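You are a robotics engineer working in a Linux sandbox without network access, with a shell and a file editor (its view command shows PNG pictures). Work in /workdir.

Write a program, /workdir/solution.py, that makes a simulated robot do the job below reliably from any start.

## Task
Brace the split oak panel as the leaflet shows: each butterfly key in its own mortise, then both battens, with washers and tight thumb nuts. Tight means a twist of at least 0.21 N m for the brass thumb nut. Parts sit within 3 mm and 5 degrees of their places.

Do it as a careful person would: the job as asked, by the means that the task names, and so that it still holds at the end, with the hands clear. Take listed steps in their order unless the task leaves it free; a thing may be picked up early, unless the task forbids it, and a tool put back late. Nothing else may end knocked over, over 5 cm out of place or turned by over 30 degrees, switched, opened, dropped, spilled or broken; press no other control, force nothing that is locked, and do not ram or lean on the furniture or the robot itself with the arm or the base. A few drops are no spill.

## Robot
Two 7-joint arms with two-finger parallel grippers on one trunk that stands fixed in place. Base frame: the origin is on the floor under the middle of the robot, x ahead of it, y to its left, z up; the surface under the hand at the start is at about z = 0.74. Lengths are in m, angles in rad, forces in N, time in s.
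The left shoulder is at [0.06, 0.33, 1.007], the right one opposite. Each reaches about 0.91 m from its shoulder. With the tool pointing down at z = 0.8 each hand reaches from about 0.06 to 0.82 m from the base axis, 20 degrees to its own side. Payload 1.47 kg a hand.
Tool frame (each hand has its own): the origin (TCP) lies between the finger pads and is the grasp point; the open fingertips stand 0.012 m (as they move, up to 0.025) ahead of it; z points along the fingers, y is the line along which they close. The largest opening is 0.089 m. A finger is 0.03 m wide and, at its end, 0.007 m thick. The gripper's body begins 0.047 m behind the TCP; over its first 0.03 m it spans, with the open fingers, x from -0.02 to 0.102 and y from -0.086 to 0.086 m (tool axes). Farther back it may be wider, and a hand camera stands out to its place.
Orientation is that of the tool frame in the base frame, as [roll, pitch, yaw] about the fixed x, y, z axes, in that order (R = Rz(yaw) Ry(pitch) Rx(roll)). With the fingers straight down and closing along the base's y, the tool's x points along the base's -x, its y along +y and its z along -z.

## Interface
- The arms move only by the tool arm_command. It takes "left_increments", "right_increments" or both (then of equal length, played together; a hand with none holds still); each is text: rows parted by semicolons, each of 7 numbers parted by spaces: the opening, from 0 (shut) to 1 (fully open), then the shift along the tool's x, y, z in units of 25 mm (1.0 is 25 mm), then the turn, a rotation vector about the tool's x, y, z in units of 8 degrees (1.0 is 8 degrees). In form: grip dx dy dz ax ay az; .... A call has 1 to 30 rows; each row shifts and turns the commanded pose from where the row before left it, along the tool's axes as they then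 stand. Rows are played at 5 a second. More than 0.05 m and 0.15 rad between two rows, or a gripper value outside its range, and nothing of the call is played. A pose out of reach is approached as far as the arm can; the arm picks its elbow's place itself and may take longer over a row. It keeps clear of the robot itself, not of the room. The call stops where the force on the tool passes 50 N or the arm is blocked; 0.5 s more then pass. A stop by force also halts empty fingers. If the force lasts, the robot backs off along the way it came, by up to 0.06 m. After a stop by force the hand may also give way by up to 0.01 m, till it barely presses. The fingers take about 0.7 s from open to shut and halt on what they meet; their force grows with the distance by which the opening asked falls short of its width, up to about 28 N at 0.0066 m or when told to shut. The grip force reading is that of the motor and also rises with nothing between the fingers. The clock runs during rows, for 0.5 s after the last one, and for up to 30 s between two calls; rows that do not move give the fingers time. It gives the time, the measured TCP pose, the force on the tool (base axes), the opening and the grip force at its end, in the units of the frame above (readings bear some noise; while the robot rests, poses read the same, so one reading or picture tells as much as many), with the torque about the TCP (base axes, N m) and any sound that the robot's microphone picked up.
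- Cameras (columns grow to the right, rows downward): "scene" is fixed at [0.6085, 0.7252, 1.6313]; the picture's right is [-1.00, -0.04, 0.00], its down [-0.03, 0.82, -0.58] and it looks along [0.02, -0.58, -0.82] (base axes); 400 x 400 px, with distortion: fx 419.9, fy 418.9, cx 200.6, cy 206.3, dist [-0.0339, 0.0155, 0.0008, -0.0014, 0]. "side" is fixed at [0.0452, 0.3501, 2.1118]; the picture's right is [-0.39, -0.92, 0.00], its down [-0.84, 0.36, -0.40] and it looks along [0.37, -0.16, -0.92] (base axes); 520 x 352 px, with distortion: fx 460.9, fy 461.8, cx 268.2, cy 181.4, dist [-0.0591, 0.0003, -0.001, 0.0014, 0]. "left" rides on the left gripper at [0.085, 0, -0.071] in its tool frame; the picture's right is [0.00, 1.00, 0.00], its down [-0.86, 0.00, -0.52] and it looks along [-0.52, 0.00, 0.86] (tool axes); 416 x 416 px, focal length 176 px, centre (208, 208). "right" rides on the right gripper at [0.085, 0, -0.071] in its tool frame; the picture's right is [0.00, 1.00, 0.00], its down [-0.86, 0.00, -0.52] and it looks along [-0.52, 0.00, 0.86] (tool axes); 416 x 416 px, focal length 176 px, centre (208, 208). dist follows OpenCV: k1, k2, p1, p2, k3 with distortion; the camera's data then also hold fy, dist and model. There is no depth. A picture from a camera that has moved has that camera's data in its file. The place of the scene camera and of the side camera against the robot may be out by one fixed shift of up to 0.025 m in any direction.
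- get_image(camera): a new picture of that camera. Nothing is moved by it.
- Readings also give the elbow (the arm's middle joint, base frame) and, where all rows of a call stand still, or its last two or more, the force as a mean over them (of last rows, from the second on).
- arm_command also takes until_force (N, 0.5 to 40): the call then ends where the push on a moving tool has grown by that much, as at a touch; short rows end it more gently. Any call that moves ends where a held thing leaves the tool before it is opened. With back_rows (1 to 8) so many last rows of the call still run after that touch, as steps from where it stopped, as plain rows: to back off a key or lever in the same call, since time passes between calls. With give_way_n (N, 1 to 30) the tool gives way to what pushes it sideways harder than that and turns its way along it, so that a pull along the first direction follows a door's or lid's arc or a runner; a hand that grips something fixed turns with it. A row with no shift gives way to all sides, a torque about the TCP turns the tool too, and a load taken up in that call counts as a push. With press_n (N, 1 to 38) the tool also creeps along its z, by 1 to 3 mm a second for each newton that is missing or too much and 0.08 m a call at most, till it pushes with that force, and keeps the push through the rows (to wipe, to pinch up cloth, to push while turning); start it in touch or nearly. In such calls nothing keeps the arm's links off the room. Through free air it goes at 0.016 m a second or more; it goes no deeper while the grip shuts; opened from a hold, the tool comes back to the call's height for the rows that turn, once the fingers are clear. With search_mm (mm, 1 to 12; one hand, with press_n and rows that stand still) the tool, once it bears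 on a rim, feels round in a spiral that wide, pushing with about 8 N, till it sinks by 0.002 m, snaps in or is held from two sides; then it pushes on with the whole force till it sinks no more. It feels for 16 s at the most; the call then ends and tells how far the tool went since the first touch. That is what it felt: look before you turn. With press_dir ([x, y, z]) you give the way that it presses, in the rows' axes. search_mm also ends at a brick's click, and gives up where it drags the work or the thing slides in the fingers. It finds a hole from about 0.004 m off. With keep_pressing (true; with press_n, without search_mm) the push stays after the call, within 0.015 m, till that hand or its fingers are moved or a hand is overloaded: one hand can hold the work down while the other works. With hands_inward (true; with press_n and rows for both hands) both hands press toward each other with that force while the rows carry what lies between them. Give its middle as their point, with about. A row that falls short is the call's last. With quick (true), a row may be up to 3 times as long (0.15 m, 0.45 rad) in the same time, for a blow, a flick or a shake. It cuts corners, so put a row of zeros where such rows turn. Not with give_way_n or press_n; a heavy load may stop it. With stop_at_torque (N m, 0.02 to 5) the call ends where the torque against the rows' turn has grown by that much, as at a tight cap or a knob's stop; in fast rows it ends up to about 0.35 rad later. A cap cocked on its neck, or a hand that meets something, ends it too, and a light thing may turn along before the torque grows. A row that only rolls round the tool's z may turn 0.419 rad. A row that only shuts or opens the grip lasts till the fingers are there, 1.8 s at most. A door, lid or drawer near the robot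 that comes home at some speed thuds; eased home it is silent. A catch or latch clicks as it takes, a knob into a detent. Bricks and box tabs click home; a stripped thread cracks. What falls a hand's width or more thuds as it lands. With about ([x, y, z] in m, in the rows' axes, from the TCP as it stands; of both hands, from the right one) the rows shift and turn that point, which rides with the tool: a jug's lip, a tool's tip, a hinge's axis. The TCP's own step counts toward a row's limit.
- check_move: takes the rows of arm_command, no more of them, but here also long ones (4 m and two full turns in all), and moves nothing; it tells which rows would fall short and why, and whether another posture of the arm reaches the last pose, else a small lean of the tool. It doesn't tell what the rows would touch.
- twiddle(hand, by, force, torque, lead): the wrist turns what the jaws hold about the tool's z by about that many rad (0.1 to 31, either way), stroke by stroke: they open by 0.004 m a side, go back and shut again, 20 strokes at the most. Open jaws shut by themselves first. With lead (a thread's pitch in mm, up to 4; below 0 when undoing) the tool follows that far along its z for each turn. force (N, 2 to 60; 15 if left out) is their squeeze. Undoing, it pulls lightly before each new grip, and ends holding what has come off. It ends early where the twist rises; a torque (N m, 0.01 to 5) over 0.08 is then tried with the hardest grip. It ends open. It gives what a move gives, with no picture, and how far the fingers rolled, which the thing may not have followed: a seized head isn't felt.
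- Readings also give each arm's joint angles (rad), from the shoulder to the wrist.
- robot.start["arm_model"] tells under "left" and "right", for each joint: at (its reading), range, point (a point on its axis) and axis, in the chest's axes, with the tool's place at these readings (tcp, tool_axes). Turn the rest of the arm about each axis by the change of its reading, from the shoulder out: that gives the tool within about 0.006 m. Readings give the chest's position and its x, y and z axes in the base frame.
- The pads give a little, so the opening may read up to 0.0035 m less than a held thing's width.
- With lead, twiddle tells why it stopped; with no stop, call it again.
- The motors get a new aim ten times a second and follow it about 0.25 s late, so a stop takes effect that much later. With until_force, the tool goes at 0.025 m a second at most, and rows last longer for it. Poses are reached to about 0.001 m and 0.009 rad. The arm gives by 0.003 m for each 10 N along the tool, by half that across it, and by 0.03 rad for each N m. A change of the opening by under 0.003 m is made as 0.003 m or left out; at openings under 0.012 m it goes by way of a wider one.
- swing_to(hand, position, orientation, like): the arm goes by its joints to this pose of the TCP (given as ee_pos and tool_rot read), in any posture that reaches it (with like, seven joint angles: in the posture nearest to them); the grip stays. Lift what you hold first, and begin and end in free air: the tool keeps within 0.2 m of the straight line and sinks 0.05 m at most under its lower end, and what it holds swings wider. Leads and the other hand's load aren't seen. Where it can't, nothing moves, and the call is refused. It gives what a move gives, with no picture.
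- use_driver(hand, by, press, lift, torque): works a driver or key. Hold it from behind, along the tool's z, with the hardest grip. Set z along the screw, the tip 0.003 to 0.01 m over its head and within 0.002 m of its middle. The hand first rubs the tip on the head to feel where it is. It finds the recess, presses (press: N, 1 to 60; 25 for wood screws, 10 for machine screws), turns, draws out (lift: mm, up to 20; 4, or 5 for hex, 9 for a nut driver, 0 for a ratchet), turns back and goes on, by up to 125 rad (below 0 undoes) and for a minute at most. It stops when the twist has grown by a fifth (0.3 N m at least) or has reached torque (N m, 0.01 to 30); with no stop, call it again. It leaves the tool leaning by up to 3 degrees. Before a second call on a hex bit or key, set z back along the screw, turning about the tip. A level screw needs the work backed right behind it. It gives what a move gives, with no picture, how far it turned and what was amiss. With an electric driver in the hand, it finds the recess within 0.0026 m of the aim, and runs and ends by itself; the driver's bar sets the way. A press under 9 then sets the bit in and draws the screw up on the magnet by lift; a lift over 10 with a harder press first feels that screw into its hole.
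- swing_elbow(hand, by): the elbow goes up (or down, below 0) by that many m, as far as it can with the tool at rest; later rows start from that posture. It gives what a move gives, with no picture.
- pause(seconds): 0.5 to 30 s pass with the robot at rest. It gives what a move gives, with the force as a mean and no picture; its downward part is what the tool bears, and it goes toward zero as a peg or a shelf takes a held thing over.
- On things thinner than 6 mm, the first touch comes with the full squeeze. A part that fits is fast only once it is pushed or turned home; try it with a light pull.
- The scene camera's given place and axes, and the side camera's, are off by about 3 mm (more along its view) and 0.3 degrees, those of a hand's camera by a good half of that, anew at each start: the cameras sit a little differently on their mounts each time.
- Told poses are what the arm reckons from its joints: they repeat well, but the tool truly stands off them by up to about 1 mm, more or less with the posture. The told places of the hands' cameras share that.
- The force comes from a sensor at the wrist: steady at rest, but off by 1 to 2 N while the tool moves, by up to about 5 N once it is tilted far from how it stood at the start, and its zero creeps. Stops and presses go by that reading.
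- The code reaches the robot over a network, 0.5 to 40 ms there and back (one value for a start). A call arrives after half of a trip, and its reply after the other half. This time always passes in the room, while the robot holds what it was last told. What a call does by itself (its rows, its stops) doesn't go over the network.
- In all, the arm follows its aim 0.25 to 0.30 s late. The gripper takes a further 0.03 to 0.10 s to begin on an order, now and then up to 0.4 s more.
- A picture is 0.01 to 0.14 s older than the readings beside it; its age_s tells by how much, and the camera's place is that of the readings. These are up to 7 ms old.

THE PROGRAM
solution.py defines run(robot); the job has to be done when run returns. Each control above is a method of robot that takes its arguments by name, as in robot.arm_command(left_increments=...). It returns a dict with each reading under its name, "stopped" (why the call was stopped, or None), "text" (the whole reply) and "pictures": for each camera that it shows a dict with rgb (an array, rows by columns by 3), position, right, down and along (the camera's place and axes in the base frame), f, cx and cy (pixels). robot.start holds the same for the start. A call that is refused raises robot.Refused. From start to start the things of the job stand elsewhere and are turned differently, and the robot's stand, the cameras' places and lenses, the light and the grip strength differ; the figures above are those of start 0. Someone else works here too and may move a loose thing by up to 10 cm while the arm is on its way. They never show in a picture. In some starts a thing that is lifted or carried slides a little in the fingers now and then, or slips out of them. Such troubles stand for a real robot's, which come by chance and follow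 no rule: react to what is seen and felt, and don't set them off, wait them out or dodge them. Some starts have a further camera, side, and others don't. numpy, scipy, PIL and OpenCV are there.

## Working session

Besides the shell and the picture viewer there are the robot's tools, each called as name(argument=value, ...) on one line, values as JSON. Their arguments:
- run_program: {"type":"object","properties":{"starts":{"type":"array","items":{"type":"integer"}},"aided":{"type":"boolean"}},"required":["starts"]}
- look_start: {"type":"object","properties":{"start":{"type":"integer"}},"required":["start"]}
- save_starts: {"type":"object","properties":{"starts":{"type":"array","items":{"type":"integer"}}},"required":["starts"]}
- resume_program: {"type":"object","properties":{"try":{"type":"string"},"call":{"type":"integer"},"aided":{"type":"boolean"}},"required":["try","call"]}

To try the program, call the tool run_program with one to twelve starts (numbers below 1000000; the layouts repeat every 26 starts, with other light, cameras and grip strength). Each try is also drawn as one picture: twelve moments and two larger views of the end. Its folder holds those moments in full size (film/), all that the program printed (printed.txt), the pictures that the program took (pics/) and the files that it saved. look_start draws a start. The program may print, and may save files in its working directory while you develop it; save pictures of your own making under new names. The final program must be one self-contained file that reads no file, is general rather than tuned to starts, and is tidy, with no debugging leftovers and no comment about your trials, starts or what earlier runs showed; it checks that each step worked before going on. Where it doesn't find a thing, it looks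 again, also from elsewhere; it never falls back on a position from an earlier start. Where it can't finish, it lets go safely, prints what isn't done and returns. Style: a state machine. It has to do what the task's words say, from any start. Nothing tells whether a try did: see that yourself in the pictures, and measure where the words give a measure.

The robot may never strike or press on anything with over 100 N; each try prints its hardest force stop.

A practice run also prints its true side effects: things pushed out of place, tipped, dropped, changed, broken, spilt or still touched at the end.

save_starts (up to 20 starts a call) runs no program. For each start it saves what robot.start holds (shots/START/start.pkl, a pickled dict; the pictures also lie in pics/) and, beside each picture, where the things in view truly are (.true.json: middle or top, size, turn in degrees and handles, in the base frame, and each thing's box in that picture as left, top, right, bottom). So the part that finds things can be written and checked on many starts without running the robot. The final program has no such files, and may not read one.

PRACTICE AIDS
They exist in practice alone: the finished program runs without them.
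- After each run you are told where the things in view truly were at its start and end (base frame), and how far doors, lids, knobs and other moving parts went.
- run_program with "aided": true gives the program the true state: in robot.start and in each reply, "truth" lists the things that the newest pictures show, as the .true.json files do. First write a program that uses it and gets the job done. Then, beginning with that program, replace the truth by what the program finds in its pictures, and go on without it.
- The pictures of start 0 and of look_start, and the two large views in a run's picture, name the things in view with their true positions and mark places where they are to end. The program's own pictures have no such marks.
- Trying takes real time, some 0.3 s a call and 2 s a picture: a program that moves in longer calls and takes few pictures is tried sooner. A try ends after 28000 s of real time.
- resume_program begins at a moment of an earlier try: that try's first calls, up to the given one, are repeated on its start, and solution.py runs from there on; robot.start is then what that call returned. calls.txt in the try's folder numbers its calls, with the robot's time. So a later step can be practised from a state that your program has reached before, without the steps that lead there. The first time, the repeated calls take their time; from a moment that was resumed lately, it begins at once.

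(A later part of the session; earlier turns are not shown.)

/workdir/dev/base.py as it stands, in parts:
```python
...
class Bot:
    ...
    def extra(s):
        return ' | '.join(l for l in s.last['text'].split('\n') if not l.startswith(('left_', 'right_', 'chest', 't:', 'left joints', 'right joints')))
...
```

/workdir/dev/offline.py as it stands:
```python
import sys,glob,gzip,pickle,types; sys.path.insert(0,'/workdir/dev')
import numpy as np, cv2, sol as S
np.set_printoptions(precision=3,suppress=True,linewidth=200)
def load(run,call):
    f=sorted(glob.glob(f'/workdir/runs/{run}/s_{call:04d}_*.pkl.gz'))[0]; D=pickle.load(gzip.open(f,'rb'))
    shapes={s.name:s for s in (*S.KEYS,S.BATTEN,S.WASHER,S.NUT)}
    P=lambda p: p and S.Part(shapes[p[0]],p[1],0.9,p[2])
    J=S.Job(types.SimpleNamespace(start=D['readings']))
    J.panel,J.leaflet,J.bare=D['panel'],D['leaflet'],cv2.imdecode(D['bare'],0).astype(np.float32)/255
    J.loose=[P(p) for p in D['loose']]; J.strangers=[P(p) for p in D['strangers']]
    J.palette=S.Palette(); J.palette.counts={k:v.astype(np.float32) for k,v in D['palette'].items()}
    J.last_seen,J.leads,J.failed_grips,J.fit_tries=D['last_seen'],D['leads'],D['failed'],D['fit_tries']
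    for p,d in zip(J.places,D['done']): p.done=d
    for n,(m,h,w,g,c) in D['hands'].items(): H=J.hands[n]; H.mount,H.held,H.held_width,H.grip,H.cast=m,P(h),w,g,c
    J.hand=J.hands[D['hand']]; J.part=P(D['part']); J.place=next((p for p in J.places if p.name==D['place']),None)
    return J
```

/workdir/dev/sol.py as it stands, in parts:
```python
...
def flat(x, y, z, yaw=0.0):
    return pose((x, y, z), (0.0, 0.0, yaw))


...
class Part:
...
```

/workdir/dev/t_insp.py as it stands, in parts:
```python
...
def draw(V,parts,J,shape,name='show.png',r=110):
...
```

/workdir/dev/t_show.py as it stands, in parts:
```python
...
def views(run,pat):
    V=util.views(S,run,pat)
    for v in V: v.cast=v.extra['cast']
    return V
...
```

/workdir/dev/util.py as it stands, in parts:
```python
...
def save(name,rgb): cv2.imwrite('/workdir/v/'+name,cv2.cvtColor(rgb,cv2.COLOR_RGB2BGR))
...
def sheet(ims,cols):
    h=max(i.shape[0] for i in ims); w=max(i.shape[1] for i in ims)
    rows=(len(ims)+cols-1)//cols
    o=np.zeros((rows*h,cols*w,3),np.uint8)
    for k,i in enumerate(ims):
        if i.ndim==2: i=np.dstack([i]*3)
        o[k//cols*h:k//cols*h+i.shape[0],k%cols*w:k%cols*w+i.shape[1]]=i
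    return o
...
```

```bash
cd /workdir; dev/lg 027_start119 300 660 215 | cut -c1-215
```

```text
 300.6 #187     r arm_com {} pos [564.6  93.  795.2] w 62.9 F [ 0.  -0.3  0.1] Tz 0.000 yaw -1.566 j7 0.72  
 302.5 #189     RETRY go from [564.3  92.6 824.5] to [565.   93.2 829.6] goal [564.7  93.  830.2]
 302.5 #189 CHECK right medium key
 305.5 #192   shows 0.62 medium key [564.2  95.2 771.8] truth []
 305.5 #192 CHOOSE right 
 305.5 #192 PICK right 
 308.5 #194   sight batten ('0.94', array([-2.,  0.]))
 311.8 #196   shows 0.71 batten [ 613.2 -100.3  749. ] truth []
 313.4 #198   settled [-0.4  0.3  0.6] [ 3.6 -2.   1.8] goal [ 613.2 -100.3  788.2]
 315.0 #199     r arm_com {'until_force': 4.0} pos [ 613.4 -101.3  769.6] w 44.4 F [-0.2 -0.2  0. ] Tz 0.000 yaw 3.041 j7 -0.50  
 316.4 #200     r arm_com {} pos [ 613.3 -101.1  769.6] w 25.9 F [-0.2 -0.4  0.1] Tz 0.000 yaw 3.039 j7 -0.50  
 317.7 #201     r arm_com {'until_force': 12.0} pos [ 613.2 -101.   782. ] w 25.9 F [-0.2 -0.1 -0.5] Tz 0.000 yaw 3.039 j7 -0.50  
 317.7 #201   grip batten [ 613.2 -100.3  749. ] tilt 0 yaw 174 sc 0.90 r w26 t0.00 r0.00 skew0.00 u-0 d6.0 o18 c0.11 first batten
 317.7 #201 FIT right first batten
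 319.4 #202     r arm_com {} pos [596.3 -52.6 852.2] w 0.0 F [-0.2 -0.7  0.3] Tz 0.000 yaw 3.076 j7 -0.56 STOP stopped in row 5 (right hand): the held thing left the tool; the comma 
 319.4 #202   MISS right at [596.3 -52.6 852.2] goal [564.2  40.2 872.4] miss 0.100 0.06 span 0.561 turn -0.64 [0.44, 0.56, 0.04, 1.6, -0.03, 0.98, 0.56] | stopped in row 5 (right hand): the held thing left the tool
 319.4 #202 PRINT fit: the batten slipped from the right hand
 319.4 #202 RECOVER right 
 320.3 #203     r arm_com {} pos [596.6 -52.7 852.3] w 10.1 F [-0.2 -0.1 -0.1] Tz -0.010 yaw 3.076 j7 -0.56  
 321.2 #204 CHOOSE right 
 321.2 #204 SEARCH right 
 325.9 #208   leads [[634.0, -84.0], [508.0, -303.0], [346.0, -303.0]]
 325.9 #208 SEARCH right 
 325.9 #208   leads [[634.0, -84.0], [508.0, -303.0], [346.0, -303.0]]
 325.9 #208 INSPECT right 
 333.8 #212     SWING r swing_elbow [0.07, 0.63, 0.46, 1.41, -0.29, 1.16, -2.03] -> [0.25, 0.6, 0.22, 1.42, -0.13, 1.14, -2.12] tool moved [-0.4 -0.2  1.2] None 1.0s
 345.5 #219     SWING r swing_elbow [0.81, 0.66, -0.56, 1.41, 0.36, 1.18, 2.0] -> [0.69, 0.62, -0.39, 1.41, 0.24, 1.16, 2.07] tool moved [-0.1  0.  -0.3] None 1.0s
 345.5 #220   found batten [613.2 -86.7 749. ] tilt 0 yaw 174 sc 0.48 truth []
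 345.5 #220 CHOOSE right 
 345.5 #220 PICK right 
 352.2 #222     SWING r swing_elbow [0.42, -0.61, -0.79, 2.17, -0.42, 1.44, -0.21] -> [-0.12, -0.43, -0.4, 2.19, -0.16, 1.35, -0.45] tool moved [ 0.3 -0.9 -0.5] None 1.3s
 353.4 #223     SWING r swing_to [-0.12, -0.43, -0.4, 2.19, -0.16, 1.35, -0.45] -> [-0.55, -0.38, -0.05, 2.19, -0.02, 1.34, -0.59] tool moved [0.9 0.8 0.9] None 1.2s
 359.9 #225     SWING l swing_elbow [0.38, 0.94, 0.47, 1.15, -0.4, 1.15, 0.75] -> [0.48, 0.9, 0.31, 1.16, -0.26, 1.12, 0.69] tool moved [-0.2 -0.2 -0.2] None 1.0s
 362.4 #228   settled [ 0.4 -0.   0.3] [-3.6 -4.  -0.5] goal [593.3 -84.8 788.2]
 363.9 #229     l arm_com {'until_force': 4.0} pos [592.4 -84.4 769.7] w 36.7 F [0.1 0.  0.6] Tz 0.030 yaw 3.046 j7 0.70  
 364.9 #230     l arm_com {} pos [592.4 -84.4 769.5] w 25.9 F [-0.1  0.   0.8] Tz 0.030 yaw 3.046 j7 0.70  
 366.2 #231     l arm_com {'until_force': 12.0} pos [592.4 -84.1 782. ] w 25.9 F [-0.3  0.  -0.1] Tz 0.020 yaw 3.046 j7 0.69  
 366.2 #231   grip batten [613.2 -86.7 749. ] tilt 0 yaw 174 sc 0.48 l w26 t0.00 r-0.00 skew0.00 u0 d6.0 o11 c0.76 second batten
 366.2 #231 FIT left second batten
 370.4 #233   fit measure_hold [ 0.1 -0.   0.6 -0.2 12.9  4.6] match 0.69 seen 0.18
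 370.4 #233   fit measure_hold [-0.6 -0.1  0.8  0.3 49.4  3.8] match 0.67 seen 0.18
 370.4 #233   fit measure_hold [-0.7 -0.1  0.7  0.3 44.9 -0.9] match 0.29 seen 0.19
 371.4 #235   fit measure_panel [-0.1 -0.9  0.1  0.3  0.8  8.8] match 0.98 seen 0.51
 372.4 #236   settled [-0.   0.2  0.5] [ 1.9 -0.1  5.9] goal [543.5 209.3 840. ]
 373.6 #237     l arm_com {'until_force': 4.0} pos [544.5 209.7 836.7] w 25.9 F [ 0.1 -0.2  0.2] Tz 0.030 yaw 3.137 j7 0.30 STOP stopped in row 3 (left hand): the force on the tool changed by as much 
 379.5 #238     l arm_com {'press_n': 10.0, 'search_mm': 3} pos [547.3 209.3 804.8] w 25.9 F [ 0.1 -0.3  1. ] Tz 0.050 yaw 3.131 j7 0.38 STOP stopped in row 4 (left hand): it sank and bears again, or is held from ['
 380.5 #239     l arm_com {'until_force': 4.0} pos [547.4 209.3 804.8] w 25.9 F [-0.7  0.1  1.5] Tz 0.060 yaw 3.131 j7 0.38 STOP stopped in row 2 (left hand): the force on the tool changed by as much 
 397.6 #240     l arm_com {'press_n': 10.0, 'search_mm': 3} pos [547.9 212.6 803. ] w 25.9 F [-2.3 -2.5  8.6] Tz 0.050 yaw -3.132 j7 0.39  ['the left tool went since the first touch: [-0.0003, 0.0034, -0.0018]']
 398.6 #241     l arm_com {'until_force': 4.0} pos [547.4 213.3 802.8] w 25.9 F [-1.9 -0.1  2.3] Tz 0.010 yaw 3.137 j7 0.37 STOP stopped in row 2 (left hand): the force on the tool changed by as much 
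 415.7 #242     l arm_com {'press_n': 10.0, 'search_mm': 3} pos [544.8 213.3 801.6] w 25.9 F [-0.2 -2.8  9.1] Tz 0.090 yaw -3.112 j7 0.41  ['the left tool went since the first touch: [-0.0031, -0.0006, -0.0014]']
 417.1 #243     l arm_com {'press_n': 10.0} pos [545.  213.3 801.3] w 25.9 F [-0.6 -3.   9.5] Tz 0.100 yaw -3.130 j7 0.39  
 417.1 #243 PRINT fit: the second batten stops 2 mm short
 417.1 #243 RECOVER left 
 420.0 #244     l arm_com {'until_force': 20.0} pos [543.1 215.6 840.7] w 25.9 F [-0.1  0.  -0.1] Tz 0.030 yaw -3.132 j7 0.35  
 420.0 #244 FIT left second batten
 421.6 #246   fit measure_hold [ 0.4 -0.1  0.1  0.4  7.1  0.2] match 0.29 seen 0.18
 421.6 #246   fit measure_hold [ 0.6  0.   0.1 -0.1 -8.9 -0.7] match 0.38 seen 0.19
 421.6 #246   fit measure_hold [ 0.  -0.  -0.1  0.1 18.8 -2.4] match 0.28 seen 0.19
 421.6 #246 PRINT fit: the batten has shifted in the fingers
 421.6 #246 RECOVER left 
 421.6 #246 SET_DOWN left 
 421.6 #246   landing lean [-0.0, -0.02, 0.0] batten [320. 160. 749.] tilt 0 yaw 150 sc 0.00
 428.1 #248     l arm_com {'until_force': 3.0} pos [302.2 170.7 766.8] w 25.9 F [ 0.2 -0.1  0.1] Tz 0.030 yaw 2.618 j7 -0.03 STOP stopped in row 7 (left hand): the force on the tool changed by as much 
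 429.1 #249     l arm_com {} pos [302.3 170.6 766.8] w 36.0 F [ 0.2 -0.2  0.5] Tz 0.030 yaw 2.618 j7 -0.03  
 430.0 #250 CHOOSE left 
 430.0 #250 SEARCH left 
 430.0 #250   leads [[320.0, 160.0]]
 430.0 #250 INSPECT left 
 444.7 #258     SWING l swing_elbow [0.14, -0.52, 0.43, 2.68, 0.26, 0.95, 0.55] -> [0.32, -0.49, 0.25, 2.69, 0.15, 0.93, 0.63] tool moved [-0.  -0.   0.1] None 1.0s
 449.2 #261     SWING l swing_elbow [0.06, -0.53, 0.5, 2.68, 0.3, 0.96, 1.95] -> [0.21, -0.5, 0.36, 2.69, 0.21, 0.94, 2.02] tool moved [ 0.  -0.   0.1] None 0.9s
 449.2 #262   found batten [370.5 131.3 749. ] tilt 0 yaw 150 sc 0.41 truth []
 449.2 #262 CHOOSE left 
 449.2 #262 PICK left 
 456.2 #264   settled [-0.1 -0.1 -0.5] [-3.6  2.  -1.5] goal [370.5 131.3 788.2]
 457.8 #265     l arm_com {'until_force': 4.0} pos [370.6 131.  770.2] w 43.9 F [ 0.4 -0.2  0.7] Tz 0.040 yaw 2.622 j7 0.07  
 458.9 #266     l arm_com {} pos [370.8 131.  770.3] w 25.9 F [-0.4  0.3  1.6] Tz 0.010 yaw 2.622 j7 0.07  
 460.2 #267     l arm_com {'until_force': 12.0} pos [370.6 131.3 782.2] w 25.9 F [ 0.1 -0.1  0.3] Tz 0.030 yaw 2.622 j7 0.05  
 460.2 #267   grip batten [370.5 131.3 749. ] tilt 0 yaw 150 sc 0.41 l w26 t-0.00 r0.00 skew0.00 u0 d6.0 o18 c0.02 second batten
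 460.2 #267 FIT left second batten
 463.6 #269   fit measure_hold [ -1.4  -0.1   0.7   0.3 -22.    5.1] match 0.56 seen 0.20
 463.6 #269   fit measure_hold [ 2.  -0.3  0.5  1.  10.1  2. ] match 0.46 seen 0.20
 463.6 #269   fit measure_hold [ 1.6 -0.7  0.3  2.1 19.1  1. ] match 0.48 seen 0.20
 464.6 #271   fit measure_panel [ 0.1  0.1  0.2  0.9 -0.4 -2.2] match 0.98 seen 0.51
 468.5 #276   settled [-0.1  1.1  0.6] [-1.1  3.   5.2] goal [562.6 209.3 840.4]
 469.5 #277     l arm_com {'until_force': 4.0} pos [563.  210.2 839. ] w 25.9 F [0.2 0.  0.2] Tz 0.040 yaw 3.133 j7 0.21 STOP stopped in row 3 (left hand): the force on the tool changed by as much 
 486.7 #278     l arm_com {'press_n': 10.0, 'search_mm': 3} pos [564.1 207.3 832.7] w 25.9 F [2.7 0.2 6.3] Tz -0.020 yaw 3.136 j7 0.23  ['the left tool went since the first touch: [0.0008, -0.0033, -0.0035]']
 487.7 #279     l arm_com {'until_force': 4.0} pos [563.8 207.4 832.7] w 25.9 F [0.  0.1 0.8] Tz 0.030 yaw 3.139 j7 0.23 STOP stopped in row 2 (left hand): the force on the tool changed by as much 
 504.8 #280     l arm_com {'press_n': 10.0, 'search_mm': 3} pos [564.3 203.8 829.8] w 25.9 F [1.9 0.  7. ] Tz -0.030 yaw 3.128 j7 0.23  ['the left tool went since the first touch: [0.0001, -0.0031, -0.0029]']
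 505.7 #281     l arm_com {'until_force': 4.0} pos [564.2 203.9 829.8] w 25.9 F [-0.2  0.4  0.9] Tz 0.030 yaw 3.128 j7 0.23 STOP stopped in row 2 (left hand): the force on the tool changed by as much 
 522.9 #282     l arm_com {'press_n': 10.0, 'search_mm': 3} pos [567.1 203.7 827.5] w 25.9 F [-2.2  1.5  7.8] Tz 0.060 yaw -3.135 j7 0.26  ['the left tool went since the first touch: [0.0027, -0.0001, -0.0022]']
 524.2 #283     l arm_com {'press_n': 10.0} pos [567.5 202.9 827.4] w 25.9 F [-2.4  0.8  9.7] Tz 0.120 yaw 3.135 j7 0.24  
 524.2 #283 PRINT fit: the second batten stops 28 mm short
 524.2 #283 RECOVER left 
 527.1 #284     l arm_com {'until_force': 20.0} pos [566.8 202.7 866.3] w 25.9 F [-0.2  0.4  0. ] Tz 0.040 yaw 3.126 j7 0.24  
 527.1 #284 FIT left second batten
 528.7 #286   fit measure_hold [-0.1 -0.4  0.6  1.2 -9.1  3.6] match 0.38 seen 0.20
 528.7 #286   fit measure_hold [-0.5 -0.7  0.6  2.2  0.3  4. ] match 0.38 seen 0.20
 528.7 #286   fit measure_hold [-1.1 -0.6  0.4  1.6 -0.7  3.3] match 0.27 seen 0.20
 528.7 #286 PRINT fit: the batten has shifted in the fingers
 528.7 #286 RECOVER left 
 528.7 #286 SET_DOWN left 
 528.7 #286   landing lean [0.0, 0.02, 0.0] batten [320. 160. 749.] tilt 0 yaw 150 sc 0.00
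 535.4 #288     l arm_com {'until_force': 3.0} pos [318.3 160.  765.9] w 25.9 F [-0.1  0.4  1.7] Tz 0.030 yaw 2.626 j7 0.05 STOP stopped in row 7 (left hand): the force on the tool changed by as much 
 536.3 #289     l arm_com {} pos [318.2 160.1 765.8] w 35.5 F [-0.3  0.3  0.7] Tz 0.030 yaw 2.626 j7 0.05  
 537.2 #290 CHOOSE left 
 537.2 #290 SEARCH left 
 537.2 #290   leads [[320.0, 159.0]]
 537.2 #290 INSPECT left 
 544.7 #294     SWING l swing_elbow [0.06, -0.53, 0.51, 2.68, 0.31, 0.96, 1.94] -> [0.23, -0.5, 0.35, 2.69, 0.2, 0.93, 2.03] tool moved [ 0.  -0.2  0.2] None 0.9s
 556.5 #301     SWING l swing_elbow [1.04, -0.51, -0.45, 2.68, -0.26, 0.95, -1.98] -> [0.84, -0.48, -0.25, 2.69, -0.14, 0.93, -2.08] tool moved [-0.3  0.3 -0.1] None 1.0s
 556.5 #302   found batten [313.8 165.4 749. ] tilt 0 yaw -31 sc 0.54 truth []
 556.5 #302   found batten [313.8 165.4 749. ] tilt 0 yaw 149 sc 0.54 truth []
 556.5 #302 CHOOSE left 
 556.5 #302 PICK left 
 564.6 #304   settled [ 0.1 -0.   0.1] [5.6 2.  2.6] goal [313.8 165.4 788.2]
 566.1 #305     l arm_com {'until_force': 4.0} pos [313.6 165.3 769.4] w 43.9 F [0.  0.  0.8] Tz 0.030 yaw 2.594 j7 0.01  
 567.2 #306     l arm_com {} pos [313.7 165.5 770.2] w 25.9 F [ 0.2 -0.1  0.7] Tz 0.030 yaw 2.594 j7 0.01  
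 568.5 #307     l arm_com {'until_force': 12.0} pos [313.9 165.4 782.6] w 25.9 F [0.2 0.4 0.1] Tz 0.020 yaw 2.594 j7 0.00  
 568.5 #307   grip batten [313.8 165.4 749. ] tilt 0 yaw -31 sc 0.54 l w26 t0.00 r-0.00 skew0.00 u-0 d6.0 o18 c0.02 second batten
 568.5 #307 FIT left second batten
 572.3 #309   fit measure_hold [ 0.2 -0.2 -0.3  0.1  4.7  3.2] match 0.86 seen 0.20
 572.3 #309   fit measure_hold [ 0.4 -0.1  1.5 -0.1 -8.5  2.7] match 0.94 seen 0.20
 572.3 #309   fit measure_hold [  1.    0.1   1.5  -0.8 -34.3  -1.4] match 0.63 seen 0.20
 573.4 #311   fit measure_panel [ 0.3 -0.   0.2 -0.1  0.4  0.7] match 0.98 seen 0.51
 577.2 #316   settled [-0.2  0.4 -0.2] [1.6 0.3 1.9] goal [564.  209.5 841.3]
 580.9 #317     l arm_com {'until_force': 4.0} pos [564.6 209.3 802.5] w 25.9 F [-0.3  0.3  1.3] Tz 0.010 yaw 3.139 j7 0.23 STOP stopped in row 15 (left hand): the force on the tool changed by as muc 
 582.2 #318     l arm_com {'press_n': 10.0} pos [564.9 209.2 802.4] w 25.9 F [-3.5  0.6 10.2] Tz 0.060 yaw 3.139 j7 0.23  
 582.2 #318 PRINT fit: the second batten stops 2 mm short
 582.2 #318 RECOVER left 
 585.1 #319     l arm_com {'until_force': 20.0} pos [563.9 209.6 843.3] w 25.9 F [0.1 0.1 0.3] Tz 0.010 yaw 3.139 j7 0.24  
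 585.1 #319 FIT left second batten
 586.7 #321   fit measure_hold [-0.1  0.   0.  -0.5  5.2 -0.1] match 0.82 seen 0.20
 586.7 #321   fit measure_hold [ 0.2 -0.1  1.9 -0.4 -6.7  1. ] match 0.95 seen 0.20
 586.7 #321   fit measure_hold [  0.6  -0.    1.4  -0.2 -16.7  -0.2] match 0.44 seen 0.20
 587.7 #323   fit measure_panel [-0.1  0.1  0.2 -0.8  0.8  0.3] match 0.98 seen 0.51
 589.4 #325   settled [0.1 0.1 0.9] [-0.8  0.1 -5.8] goal [563.9 209.6 841.3]
 593.0 #326     l arm_com {'until_force': 4.0} pos [564.7 209.6 802.6] w 25.9 F [-0.1 -0.1  1.1] Tz 0.040 yaw -3.137 j7 0.24 STOP stopped in row 15 (left hand): the force on the tool changed by as muc 
 594.4 #327     l arm_com {'press_n': 10.0} pos [564.9 209.5 802.5] w 25.9 F [-3.   0.3  9.7] Tz 0.060 yaw -3.137 j7 0.24  
 594.4 #327 PRINT fit: the second batten stops 2 mm short
 594.4 #327 RECOVER left 
 597.3 #328     l arm_com {'until_force': 20.0} pos [563.7 209.4 841.5] w 25.9 F [-0.2  0.3 -0.1] Tz 0.030 yaw -3.137 j7 0.25  
 597.3 #328 SET_DOWN left 
 597.3 #328   landing lean [0.0, 0.01, 0.0] batten [320. 160. 749.] tilt 0 yaw -30 sc 0.00
 603.5 #330     l arm_com {'until_force': 3.0} pos [320.1 161.  772.2] w 25.9 F [-1.8  0.9  6.5] Tz 0.020 yaw 2.620 j7 0.03 STOP stopped in row 6 (left hand): the force on the tool changed by as much 
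 604.4 #331     l arm_com {} pos [320.  161.1 772.1] w 36.0 F [ 0.2 -0.1  0.6] Tz 0.040 yaw 2.618 j7 0.03  
 605.4 #332 CHOOSE left 
 605.4 #332 SEARCH left 
 605.4 #332   leads [[321.0, 161.0]]
 605.4 #332 INSPECT left 
 612.8 #336     SWING l swing_elbow [0.02, -0.54, 0.54, 2.67, 0.33, 0.96, 1.93] -> [0.18, -0.5, 0.38, 2.68, 0.22, 0.94, 2.01] tool moved [ 0.  -0.1  0.2] None 0.9s
 624.6 #343     SWING l swing_elbow [1.01, -0.51, -0.43, 2.68, -0.25, 0.95, -2.0] -> [0.73, -0.47, -0.15, 2.68, -0.08, 0.92, -2.13] tool moved [0.6 0.1 0.3] None 1.0s
 624.6 #344   found batten [320.4 161.1 749. ] tilt 0 yaw -30 sc 0.54 truth []
 624.6 #344   found batten [320.4 161.1 749. ] tilt 0 yaw -30 sc 0.54 truth []
 624.6 #344 CHOOSE left 
 624.6 #344 PICK left 
 634.7 #348   settled [0.  0.4 0.3] [ 1.6 -3.   6.2] goal [320.4 161.1 788.2]
 636.2 #349     l arm_com {'until_force': 4.0} pos [320.  160.9 769.4] w 43.7 F [-0.1  0.1  0.4] Tz 0.020 yaw 2.617 j7 0.02  
 637.3 #350     l arm_com {} pos [320.1 161.  769.4] w 25.9 F [0.1 0.2 0.6] Tz 0.020 yaw 2.617 j7 0.02  
 638.6 #351     l arm_com {'until_force': 12.0} pos [319.7 161.5 781.8] w 25.9 F [0.  0.2 0.1] Tz 0.030 yaw 2.617 j7 0.01  
 638.6 #351   grip batten [320.4 161.1 749. ] tilt 0 yaw -30 sc 0.54 l w26 t-0.00 r-0.00 skew0.00 u-0 d6.0 o18 c0.02 second batten
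 638.6 #351 FIT left second batten
 642.4 #353   fit measure_hold [ 0.4 -0.1  0.7 -0.2 -6.8  3.7] match 0.94 seen 0.19
 642.4 #353   fit measure_hold [ 0.5 -0.4  1.8  0.6 15.3 -0.4] match 0.73 seen 0.20
 642.4 #353   fit measure_hold [  1.1   0.    1.   -0.3 -31.5  -0.3] match 0.28 seen 0.20
 643.5 #355   fit measure_panel [ 0.1 -0.1  0.2 -0.3  0.8  0.3] match 0.98 seen 0.50
 644.4 #356   settled [0.1 0.2 0.5] [-0.8  6.8 -3. ] goal [564.1 209.5 839.5]
 648.1 #357     l arm_com {'until_force': 4.0} pos [563.9 209.2 799.5] w 25.9 F [0.2 0.2 0.7] Tz 0.030 yaw -3.140 j7 0.27 STOP stopped in row 15 (left hand): the force on the tool changed by as muc 
 649.4 #358     l arm_com {'press_n': 10.0} pos [564.5 209.  799.4] w 25.9 F [-3.9  1.2 10.4] Tz 0.080 yaw -3.140 j7 0.27  
 650.8 #359     l arm_com {} pos [564.3 209.2 799.4] w 36.0 F [-0.1  0.3  1.2] Tz 0.030 yaw -3.140 j7 0.27  
 651.7 #360 CHECK left second batten
 653.7 #363   shows 0.66 batten [564.4 209.4 778.8] truth []
 653.7 #363 CHOOSE left 
 653.7 #363 PICK left 
 655.7 #365   sight batten ('0.83', array([0., 2.]))
 658.3 #367   shows 0.68 batten [495.2 369.7 749. ] truth []
 659.2 #368   settled [-0.2 -0.1  0.5] [-1.6  5.   2. ] goal [495.2 369.7 788.2]
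```

```bash
cd /workdir && awk '$1>=320 && $1<=575' runs/027_start119/log.txt | grep " look " | awk '{printf "%s:%s:%s ",$1,$4,$5}'; echo; cat dev/t_insp.py dev/util.py | head -80; cat src/f_search.py
```

```text
324.2:55:searchD 325.9:56:searchD 328.0:57:inspectD 333.8:58:inspectD 337.4:59:inspectD 340.9:60:inspectD 345.5:61:inspectD 370.4:62:fit 371.4:63:fit 421.6:64:fit 431.9:65:inspectD 436.5:66:inspectD 440.1:67:inspectD 444.7:68:inspectD 449.2:69:inspectD 463.6:70:fit 464.6:71:fit 528.7:72:fit 539.2:73:inspectD 544.7:74:inspectD 548.3:75:inspectD 551.9:76:inspectD 556.5:77:inspectD 572.3:78:fit 573.4:79:fit 
from t_show import *
def draw(V,parts,J,shape,name='show.png',r=110):
    sil=J.silhouettes(V,shape); ims=[[],[]]
    for v,c in zip(sil.views,sil.chances):
        u,w=np.clip(np.round(v.project(S.apply(parts[0].frame,shape.middle[None]))[0]).astype(int),0,415); k=320/(2*r)
        crop=lambda im: cv2.resize(np.pad(im,((r,r),(r,r))+((0,0),)*(im.ndim-2))[w:w+2*r,u:u+2*r],(320,320),interpolation=cv2.INTER_CUBIC)
        a=util.u8(crop(v.rgb)); b=np.dstack([util.u8(crop(c*255*(0.4+0.6*v.clear)))]*3)
        for p,col in zip(parts,((0,255,0),(255,0,0))):
            for q in (v.project(S.apply(p.frame,S.part_edges(p.shape).points))-[u-r,w-r]+.5)*k: cv2.circle(b,tuple(np.round(q).astype(int).tolist()),0,col,-1)
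        ims[0].append(a); ims[1].append(b)
    util.save(name,util.sheet(ims[0]+ims[1],len(V)))
def pd(p): return '%s %s tilt %.0f sc %.2f'%(p.shape.name,(S.apply(p.frame,p.shape.middle)*1000).round(1),np.degrees(p.tilt),p.score)
import pickle, json, numpy as np, cv2
def start(n): return pickle.load(open(f'/workdir/shots/{n}/start.pkl','rb'))
def truth(n):
    out={}
    import glob
    for f in glob.glob(f'/workdir/shots/{n}/pics/*.true.json'):
        for t in json.load(open(f))['things']:
            out[(t['name'],tuple(t['centre']))]=t
    return list(out.values())
def save(name,rgb): cv2.imwrite('/workdir/v/'+name,cv2.cvtColor(rgb,cv2.COLOR_RGB2BGR))
def up(im,k): return cv2.resize(im,None,fx=k,fy=k,interpolation=cv2.INTER_CUBIC)
def sheet(ims,cols):
    h=max(i.shape[0] for i in ims); w=max(i.shape[1] for i in ims)
    rows=(len(ims)+cols-1)//cols
    o=np.zeros((rows*h,cols*w,3),np.uint8)
    for k,i in enumerate(ims):
        if i.ndim==2: i=np.dstack([i]*3)
        o[k//cols*h:k//cols*h+i.shape[0],k%cols*w:k%cols*w+i.shape[1]]=i
    return o
import glob
def pics(run,pat='*'):
    return [pickle.load(open(f,'rb')) for f in sorted(glob.glob(f'/workdir/runs/{run}*/pic_{pat}.pkl'))]
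def proj(p,X):
    d=np.asarray(X,float)-p['position']
    z=d@p['along']; x=d@p['right']/z; y=d@p['down']/z
    if 'dist' in p:
        k1,k2,p1,p2,k3=p['dist']; r2=x*x+y*y; k=1+k1*r2+k2*r2*r2+k3*r2**3
        x,y=x*k+2*p1*x*y+p2*(r2+2*x*x), y*k+p1*(r2+2*y*y)+2*p2*x*y
    return np.stack([p['cx']-.5+p['f']*x,p['cy']-.5+p.get('fy',p['f'])*y],-1)
def ortho(p,x0,x1,y0,y1,z,res):
    xs=np.arange(x0,x1,res); ys=np.arange(y0,y1,res)
    X=np.stack(np.meshgrid(xs,ys,[z],indexing='ij'),-1)[:,:,0]
    uv=proj(p,X).astype(np.float32)
    return cv2.remap(p['rgb'],uv[...,0],uv[...,1],cv2.INTER_CUBIC)
def mkview(S,p,h=None,L=None):
    L=L or p['last']; h=h or p.get('cam','left')
    T=np.eye(4); T[:3,:3]=S.Rotation.from_euler('xyz',L[h+'_tool_rot']).as_matrix(); T[:3,3]=L[h+'_ee_pos']
    return S.View(p,T,L[h+'_grip_width'])
PANEL={0:(.614,.125),1:(.564,.075),3:(.564,.175),10:(.564,.175),12:(.564,.175),6:(.564,.225),11:(.564,.225),13:(.564,.225),4:(.564,.025),5:(.564,.025),7:(.564,.025),14:(.564,.025),25:(.564,.025)}
def panel_xy(n): return PANEL.get(n%26,(.564,.125))
def views(S,run,pat='*'):
    out=[]
    for f in sorted(glob.glob(f'/workdir/runs/{run}/v_{pat}.pkl')):
        p=pickle.load(open(f,'rb'))
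        v=S.View(dict(rgb=cv2.imdecode(p['png'],1),f=p['f'],cx=p['cx'],cy=p['cy']),p['tool'],p['opening'],p['mount'])
        v.hand=p['hand']; v.t=p['t']; v.truth=p['truth']; v.file=f.split('/')[-1]; v.extra=p
        out.append(v)
    return out
def u8(x): return np.clip(x,0,255).astype(np.uint8)
def tparts(S,n):
    import math
    names={'extra large butterfly key':S.KEYS[0],'medium butterfly key':S.KEYS[1],'large butterfly key':S.KEYS[2],'small butterfly key':S.KEYS[3],'pale batten':S.BATTEN,'thick white washer':S.WASHER,'brass thumb nut':S.NUT}
    out=[]
    for t in (truth(n%26) if isinstance(n,int) else n):
        if t['name'] in names:
            c=t['centre']; sh=names[t['name']]
            if any(s is sh and np.hypot(*(f[:2,3]-c[:2]))<.004 for s,f in out): continue
            out.append((sh,S.flat(c[0],c[1],c[2]-sh.height/2,math.radians(t['yaw']+90))))
    return out
# --------------------------------------------------------------------------- parts that lie anyhow

class Palette:
    """The colours that the parts have in this light, learned from pictures of them."""
    BINS = np.array([24, 48, 48])
    LOWEST, STEP = np.float32([-2.6, -0.6, -1.1]), np.float32([0.15, 0.025, 0.04])

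    def __init__(self):
        self.counts = {kind: np.zeros(self.BINS, np.float32) for kind in ("key", "batten", "washer", "nut")}

    def codes(self, view):
        cells = np.clip(((view.tint - view.cast - self.LOWEST) / self.STEP).astype(int), 0, self.BINS - 1)
        return np.ravel_multi_index(tuple(np.moveaxis(cells, -1, 0)), self.BINS)

    def count(self, codes):
        return np.bincount(codes, minlength=self.BINS.prod()).reshape(self.BINS).astype(np.float32)

    def learn(self, view, parts):
        codes = self.codes(view)
        for part in parts:
            if unit(view.camera[:3, 3] - part.frame[:3, 3])[2] > 0.55:
                inside = np.zeros_like(view.clear)
                for z in np.linspace(part.shape.collar, part.shape.height, 6):
                    rim = view.project(apply(part.frame, at_height(outline(part.shape), z)))
                    cv2.fillPoly(inside, [np.round(rim * 16).astype(np.int32)], 1, shift=4)
                inside = cv2.erode(inside, np.ones((5, 5))) & view.clear
                self.counts[part.shape.kind] += self.count(codes[inside > 0])

    def chances(self, views, kind):
        """For each pixel of these views, how likely it is to show a part of this kind."""
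        codes = [self.codes(view) for view in views]
        own = gaussian_filter(self.counts[kind], (1.5, 1.0, 1.0))
        every = sum(self.count(code[view.clear > 0]) for code, view in zip(codes, views))
        every = gaussian_filter(every, (1.0, 0.6, 0.6))
        own, every = own / (own.sum() + 1), every / (every.sum() + 1)
        return [(own / (own + every + 1e-5)).ravel()[code] for code in codes]


def stances(shape):
    """The turns that bring a part from upright to each way in which it can stand."""
    quarter = math.pi / 2
    turns = [(0.0, 0.0, 0.0), (quarter, 0.0, 0.0)]
    turns += {"nut": [(2 * quarter, 0.0, 0.0)], "key": [(0.0, quarter, 0.0)]}.get(shape.kind, [])
    return [pose(turn=turn) for turn in turns]


class Silhouettes:
    """Rates poses of a part by how well its outline parts its own colour from the rest in some views."""
    # Of each round of improving: how many poses are kept, and by how much they are varied.
    ROUNDS = ((150, 0.004), (75, 0.003), (40, 0.003), (20, 0.002), (10, 0.0014), (6, 0.001), (4, 0.0006))

    def __init__(self, views, shape, palette):
        self.views, self.shape = views, shape
        self.chances = palette.chances(views, shape.kind)
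        edges = part_edges(shape, 0.018 if shape is BATTEN else 0.007)
        outer = ~edges.creases & (np.sum(edges.points[:, :2] * edges.normals[:, :2], axis=1) > 0)
        for middle in bores(shape):
            outer &= np.linalg.norm(edges.points[:, :2] - middle, axis=1) > shape.bore
        self.points, self.faces = edges.points[outer], (edges.normals[outer], edges.others[outer])
        self.feet = edges.points[outer | (edges.points[:, 2] < shape.collar / 2)]

    def rate(self, frames, blur):
        """From 0 to 1 for each frame; the blur, in metres, sets how near a miss still counts."""
        total, weights = 0.0, 0.05 * len(self.points)
        outward = unit(sum(self.faces))
        tangents = unit(np.cross(*self.faces)).T
        probes = np.vstack([self.points - outward * min(1.5 * blur, 0.004), self.points + outward * 2 * blur])
        probes = np.float32(np.column_stack([probes, np.ones(len(probes))]).T)
        for view, chance in zip(self.views, self.chances):
            local = np.float32((np.linalg.inv(view.camera) @ frames)[:, :3])
            eye = -np.einsum("nij,ni->nj", local[:, :, :3], local[:, :, 3])
            front, other = (eye @ faces.T > np.sum(faces * self.points, axis=1) for faces in self.faces)
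            weight = (front != other) * np.sqrt(np.maximum(1 - (unit(eye) @ tangents) ** 2, 0))
            x, y, depth = np.moveaxis(local @ probes, 1, 0)
            scale = np.float32(view.focal) / np.maximum(depth, 0.01)
            size = blur * view.focal / np.median(np.linalg.norm(eye, axis=1))
            layers = np.dstack([cv2.GaussianBlur(chance, (0, 0), size * 0.6), view.clear.astype(np.float32)])
            columns, rows = np.float32(view.centre[0] + x * scale), np.float32(view.centre[1] + y * scale)
            inner, outer = np.split(cv2.remap(layers, columns, rows, cv2.INTER_LINEAR), 2, axis=1)
            weight = weight * inner[..., 1] * outer[..., 1]
            total = total + np.sum(weight * inner[..., 0] * (1 - outer[..., 0]), axis=1)
            weights = weights + weight.sum(axis=1)
        return total / weights

    def spots(self, relief, grid):
        """The places on a grid where the views agree on the part's colour: the likeliest first."""
        points = grid.points(0.0)
        floor = WORK_AREA.values(relief.heights, points)
        best = 0.0
        for share in (0.4, 0.9):
            points[..., 2] = floor + share * self.shape.height
            votes, weights = 0.0, 0.1
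            for view, chance in zip(self.views, self.chances):
                weight = view.sees(points) * unit(view.camera[:3, 3] - points)[..., 2] ** 2
                votes, weights = votes + weight * view.sample(chance, view.project(points)), weights + weight
            best = np.maximum(best, votes / weights * (WORK_AREA.values(relief.tent, points) < 0.005))
        heat = cv2.GaussianBlur(np.float32(best ** 2), (0, 0), self.shape.length / 4 / grid.cell)
        rows, columns = np.nonzero((heat == cv2.dilate(heat, np.ones((9, 9)))) & (heat > 0.02))
        order = np.argsort(-heat[rows, columns])
        return [grid.place(row, column) for row, column in zip(rows[order], columns[order])]

    def gaps(self, frames, relief):
        """How far parts in these frames hover over what is under them."""
        points = self.feet @ np.swapaxes(frames[..., :3, :3], -1, -2) + frames[..., None, :3, 3]
        return np.min(points[..., 2] - WORK_AREA.values(relief.floor, points), axis=-1)

    def climb(self, spot, relief, stance=None):
        """Try many ways for the part to lie round a spot, level in a stance or else anyhow, and improve on the best."""
        shape, random = self.shape, np.random.default_rng(1)
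        level = stance is not None
        count, tries = (1500, 300) if level else (8000, 1600)
        turns = Rotation.from_rotvec(random.uniform(0, 2 * math.pi, (count, 1)) * UP)
        if not level:
            steepest = min(1.5, 0.1 / shape.length)
            turns = turns * Rotation.from_euler("YX", random.uniform(-1, 1, (count, 2)) * [steepest, math.pi])
        frames = np.tile(stance if level else np.eye(4), (count, 1, 1))
        frames[:, :3, :3] = turns.as_matrix() @ frames[:, :3, :3]
        middles = spot + random.normal(size=(count, 2)) * (0.003 + shape.length / 10)
        frames[:, :2, 3] = middles - frames[:, :2, :3] @ shape.middle
        frames[:, 2, 3] -= self.gaps(frames, relief)
        scores = self.rate(frames, 0.004)
        radii = np.array([math.hypot(shape.width, shape.height), shape.length, shape.length]) / 2
        for (keep, step), _ in product(self.ROUNDS, range(2)):
            frames = frames[np.argsort(-scores)[:keep]]
            size = (len(frames), tries // len(frames) + 3)
            noise = random.normal(size=(*size, 6)) * step * (random.random((*size, 6)) < 0.6)
            noise[:, 1::3, 0] *= shape.length / shape.width
            noise[:, 0] = 0.0
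            turns = noise[..., 3:] / radii
            if level:
                turns = noise[..., 5:] / radii[2] * stance[2, :3]
            moves = np.tile(np.eye(4), (*size, 1, 1))
            moves[..., :3, :3] = Rotation.from_rotvec(turns.reshape(-1, 3)).as_matrix().reshape(*size, 3, 3)
            moves[..., :3, 3] = noise[..., :3] + shape.middle - moves[..., :3, :3] @ shape.middle
            children = frames[:, None] @ moves
            if level or step > 0.0025:
                children[..., 2, 3] -= self.gaps(children, relief)
            rated = self.rate(children.reshape(-1, 4, 4), max(step, 0.0012)).reshape(size)
            frames, scores = children[np.arange(len(frames)), rated.argmax(axis=1)], rated.max(axis=1)
        return Part(shape, frames[scores.argmax()], scores.max())

    def search(self, spot, relief):
        """The part's likeliest pose round a spot. Its inner edges decide between poses of like outline."""
        shape, found = self.shape, []
        guesses = [self.climb(spot, relief, stance) for stance in stances(shape)] + [self.climb(spot, relief)]
        guesses.append(Part(shape, turned_over(guesses[-1]), guesses[-1].score))
        for guess in guesses:
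            level = guess not in guesses[-2:]
            turns = 0.002 + 0.1 * (np.abs(guess.frame[2, :3]) if level else np.ones(3))
            fit = fit_pose(self.views, part_edges(shape), guess.frame, (0.002, 0.002, 0.002, *turns), (4, 3, 2))
            score = self.rate(fit.frame[None], 0.0012)[0]
            adrift = ramp(abs(self.gaps(fit.frame, relief)), 0.002, 0.005)
            found.append((fit.match + 0.5 * score + 0.07 * level - 0.15 * adrift,
                          Part(shape, fit.frame, score * fit.match, True)))
        return levelled(max(found, key=lambda each: each[0])[1], relief)


def turned_over(part):
    return part.frame @ pose(2 * part.shape.middle, (math.pi, 0.0, 0.0))


def turned_about_middle(part, turn):
    middle = apply(part.frame, part.shape.middle)
    return replace(part, frame=pose(middle, turn) @ pose(-middle) @ part.frame)


def squared_up(part):
    """The part turned into the nearest way in which it can stand."""
    sides = np.vstack([part.frame[:3, :3].T, -part.frame[:3, :3].T])
    top = sides[np.argmax(sides[:, 2])]
    return turned_about_middle(part, unit(np.cross(top, UP)) * angle_between(top, UP))


def lying(part):
    """The part as it will come to lie once it is let go just over the table."""
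    square = squared_up(part)
    return replace(square, frame=raised(square.frame, TABLE_Z - square.corners()[:, 2].min()))


def levelled(part, relief):
    """The same part in its plainest frame, and standing squarely on what is under it if it very nearly does."""
    if part.tilt > math.pi / 2 and not part.shape.collar:
        part = replace(part, frame=turned_over(part))
    if part.shape.round:
        part = replace(part, frame=part.frame @ flat(0, 0, 0, math.atan2(part.frame[2, 1], part.frame[2, 0])))
    square = squared_up(part)
    if np.abs(square.corners() - part.corners())[:, 2].max() > 0.0018:
        return part
    core = apply(square.frame, 0.8 * part_points(part.shape) + 0.2 * part.shape.middle)
    gap = square.corners()[:, 2].min() - WORK_AREA.values(relief.floor, core).max()
    return replace(square, frame=raised(square.frame, -gap if abs(gap) < 0.003 else 0.0))
```

```bash
cd /workdir/dev && python3 - <<'P'
import sol as S, util, numpy as np
ims=[util.u8(util.views(S,'027_start119','%03d_*'%n)[0].rgb) for n in (57,58,62,64,65,66,70,72,73,78,59,61)]
util.save('a.png',util.sheet(ims,4))
P
```

```text
(no output)
```

View /workdir/v/a.png

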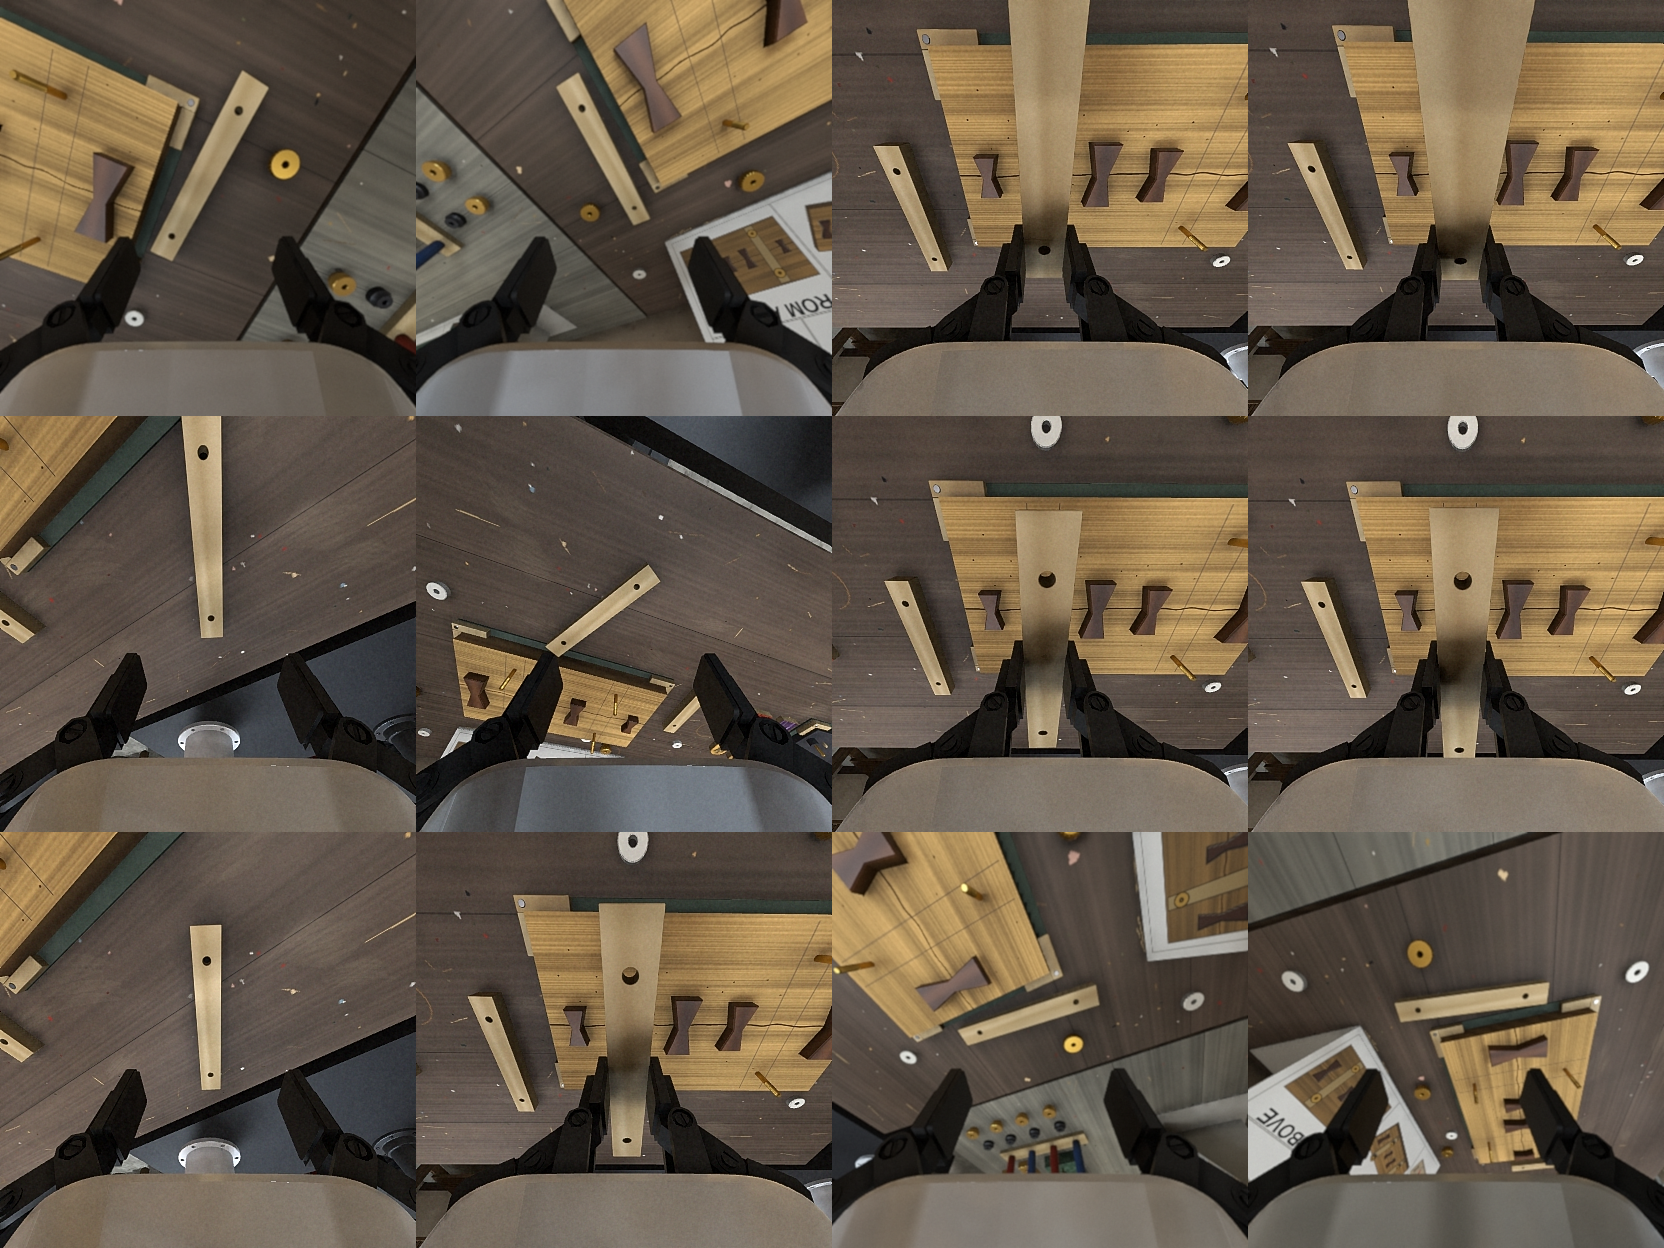

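```bash
cd /workdir/dev && cat t_show.py | head -20; python3 - <<'P'
from t_insp import *
J=load('027_start119',204)
V=[util.views(S,'027_start119','%03d_*'%n)[0] for n in range(57,62)]
for v in V: v.cast=v.extra['cast']
p=S.Part(S.BATTEN,S.flat(.6132,-.0867,.74,np.radians(174)))
draw(V,[p],J,S.BATTEN,r=150)
P
```

```text
from offline import *
import util
def views(run,pat):
    V=util.views(S,run,pat)
    for v in V: v.cast=v.extra['cast']
    return V
if __name__=='__main__':
    run,call=sys.argv[1],int(sys.argv[2]); J=load(run,call); ims=[]
    V=[views(run,'%03d_*'%int(n))[0] for n in sys.argv[3:]]
    place=next(p for p in J.places if p.name==V[0].extra['place']); part=S.Part(place.shape,V[0].extra['panel']@place.seat)
    sil=S.Silhouettes(V,part.shape,J.palette)
    for v,c in zip(V,sil.chances):
        u,w=np.round(v.project(part.frame[None,:3,3])[0]).astype(int); r=60
        crop=lambda im: util.up(np.pad(im,((r,r),(r,r))+((0,0),)*(im.ndim-2))[w:w+2*r,u:u+2*r],3)
        ims+=[util.u8(v.rgb)[28:388,28:388],util.u8(crop(v.rgb)),util.u8(crop(c*255*(0.5+0.5*v.clear)))]
        print(v.file,S.Silhouettes([v],part.shape,J.palette).rate(part.frame[None],0.002))
    util.save('show.png',util.sheet(ims,3))
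```

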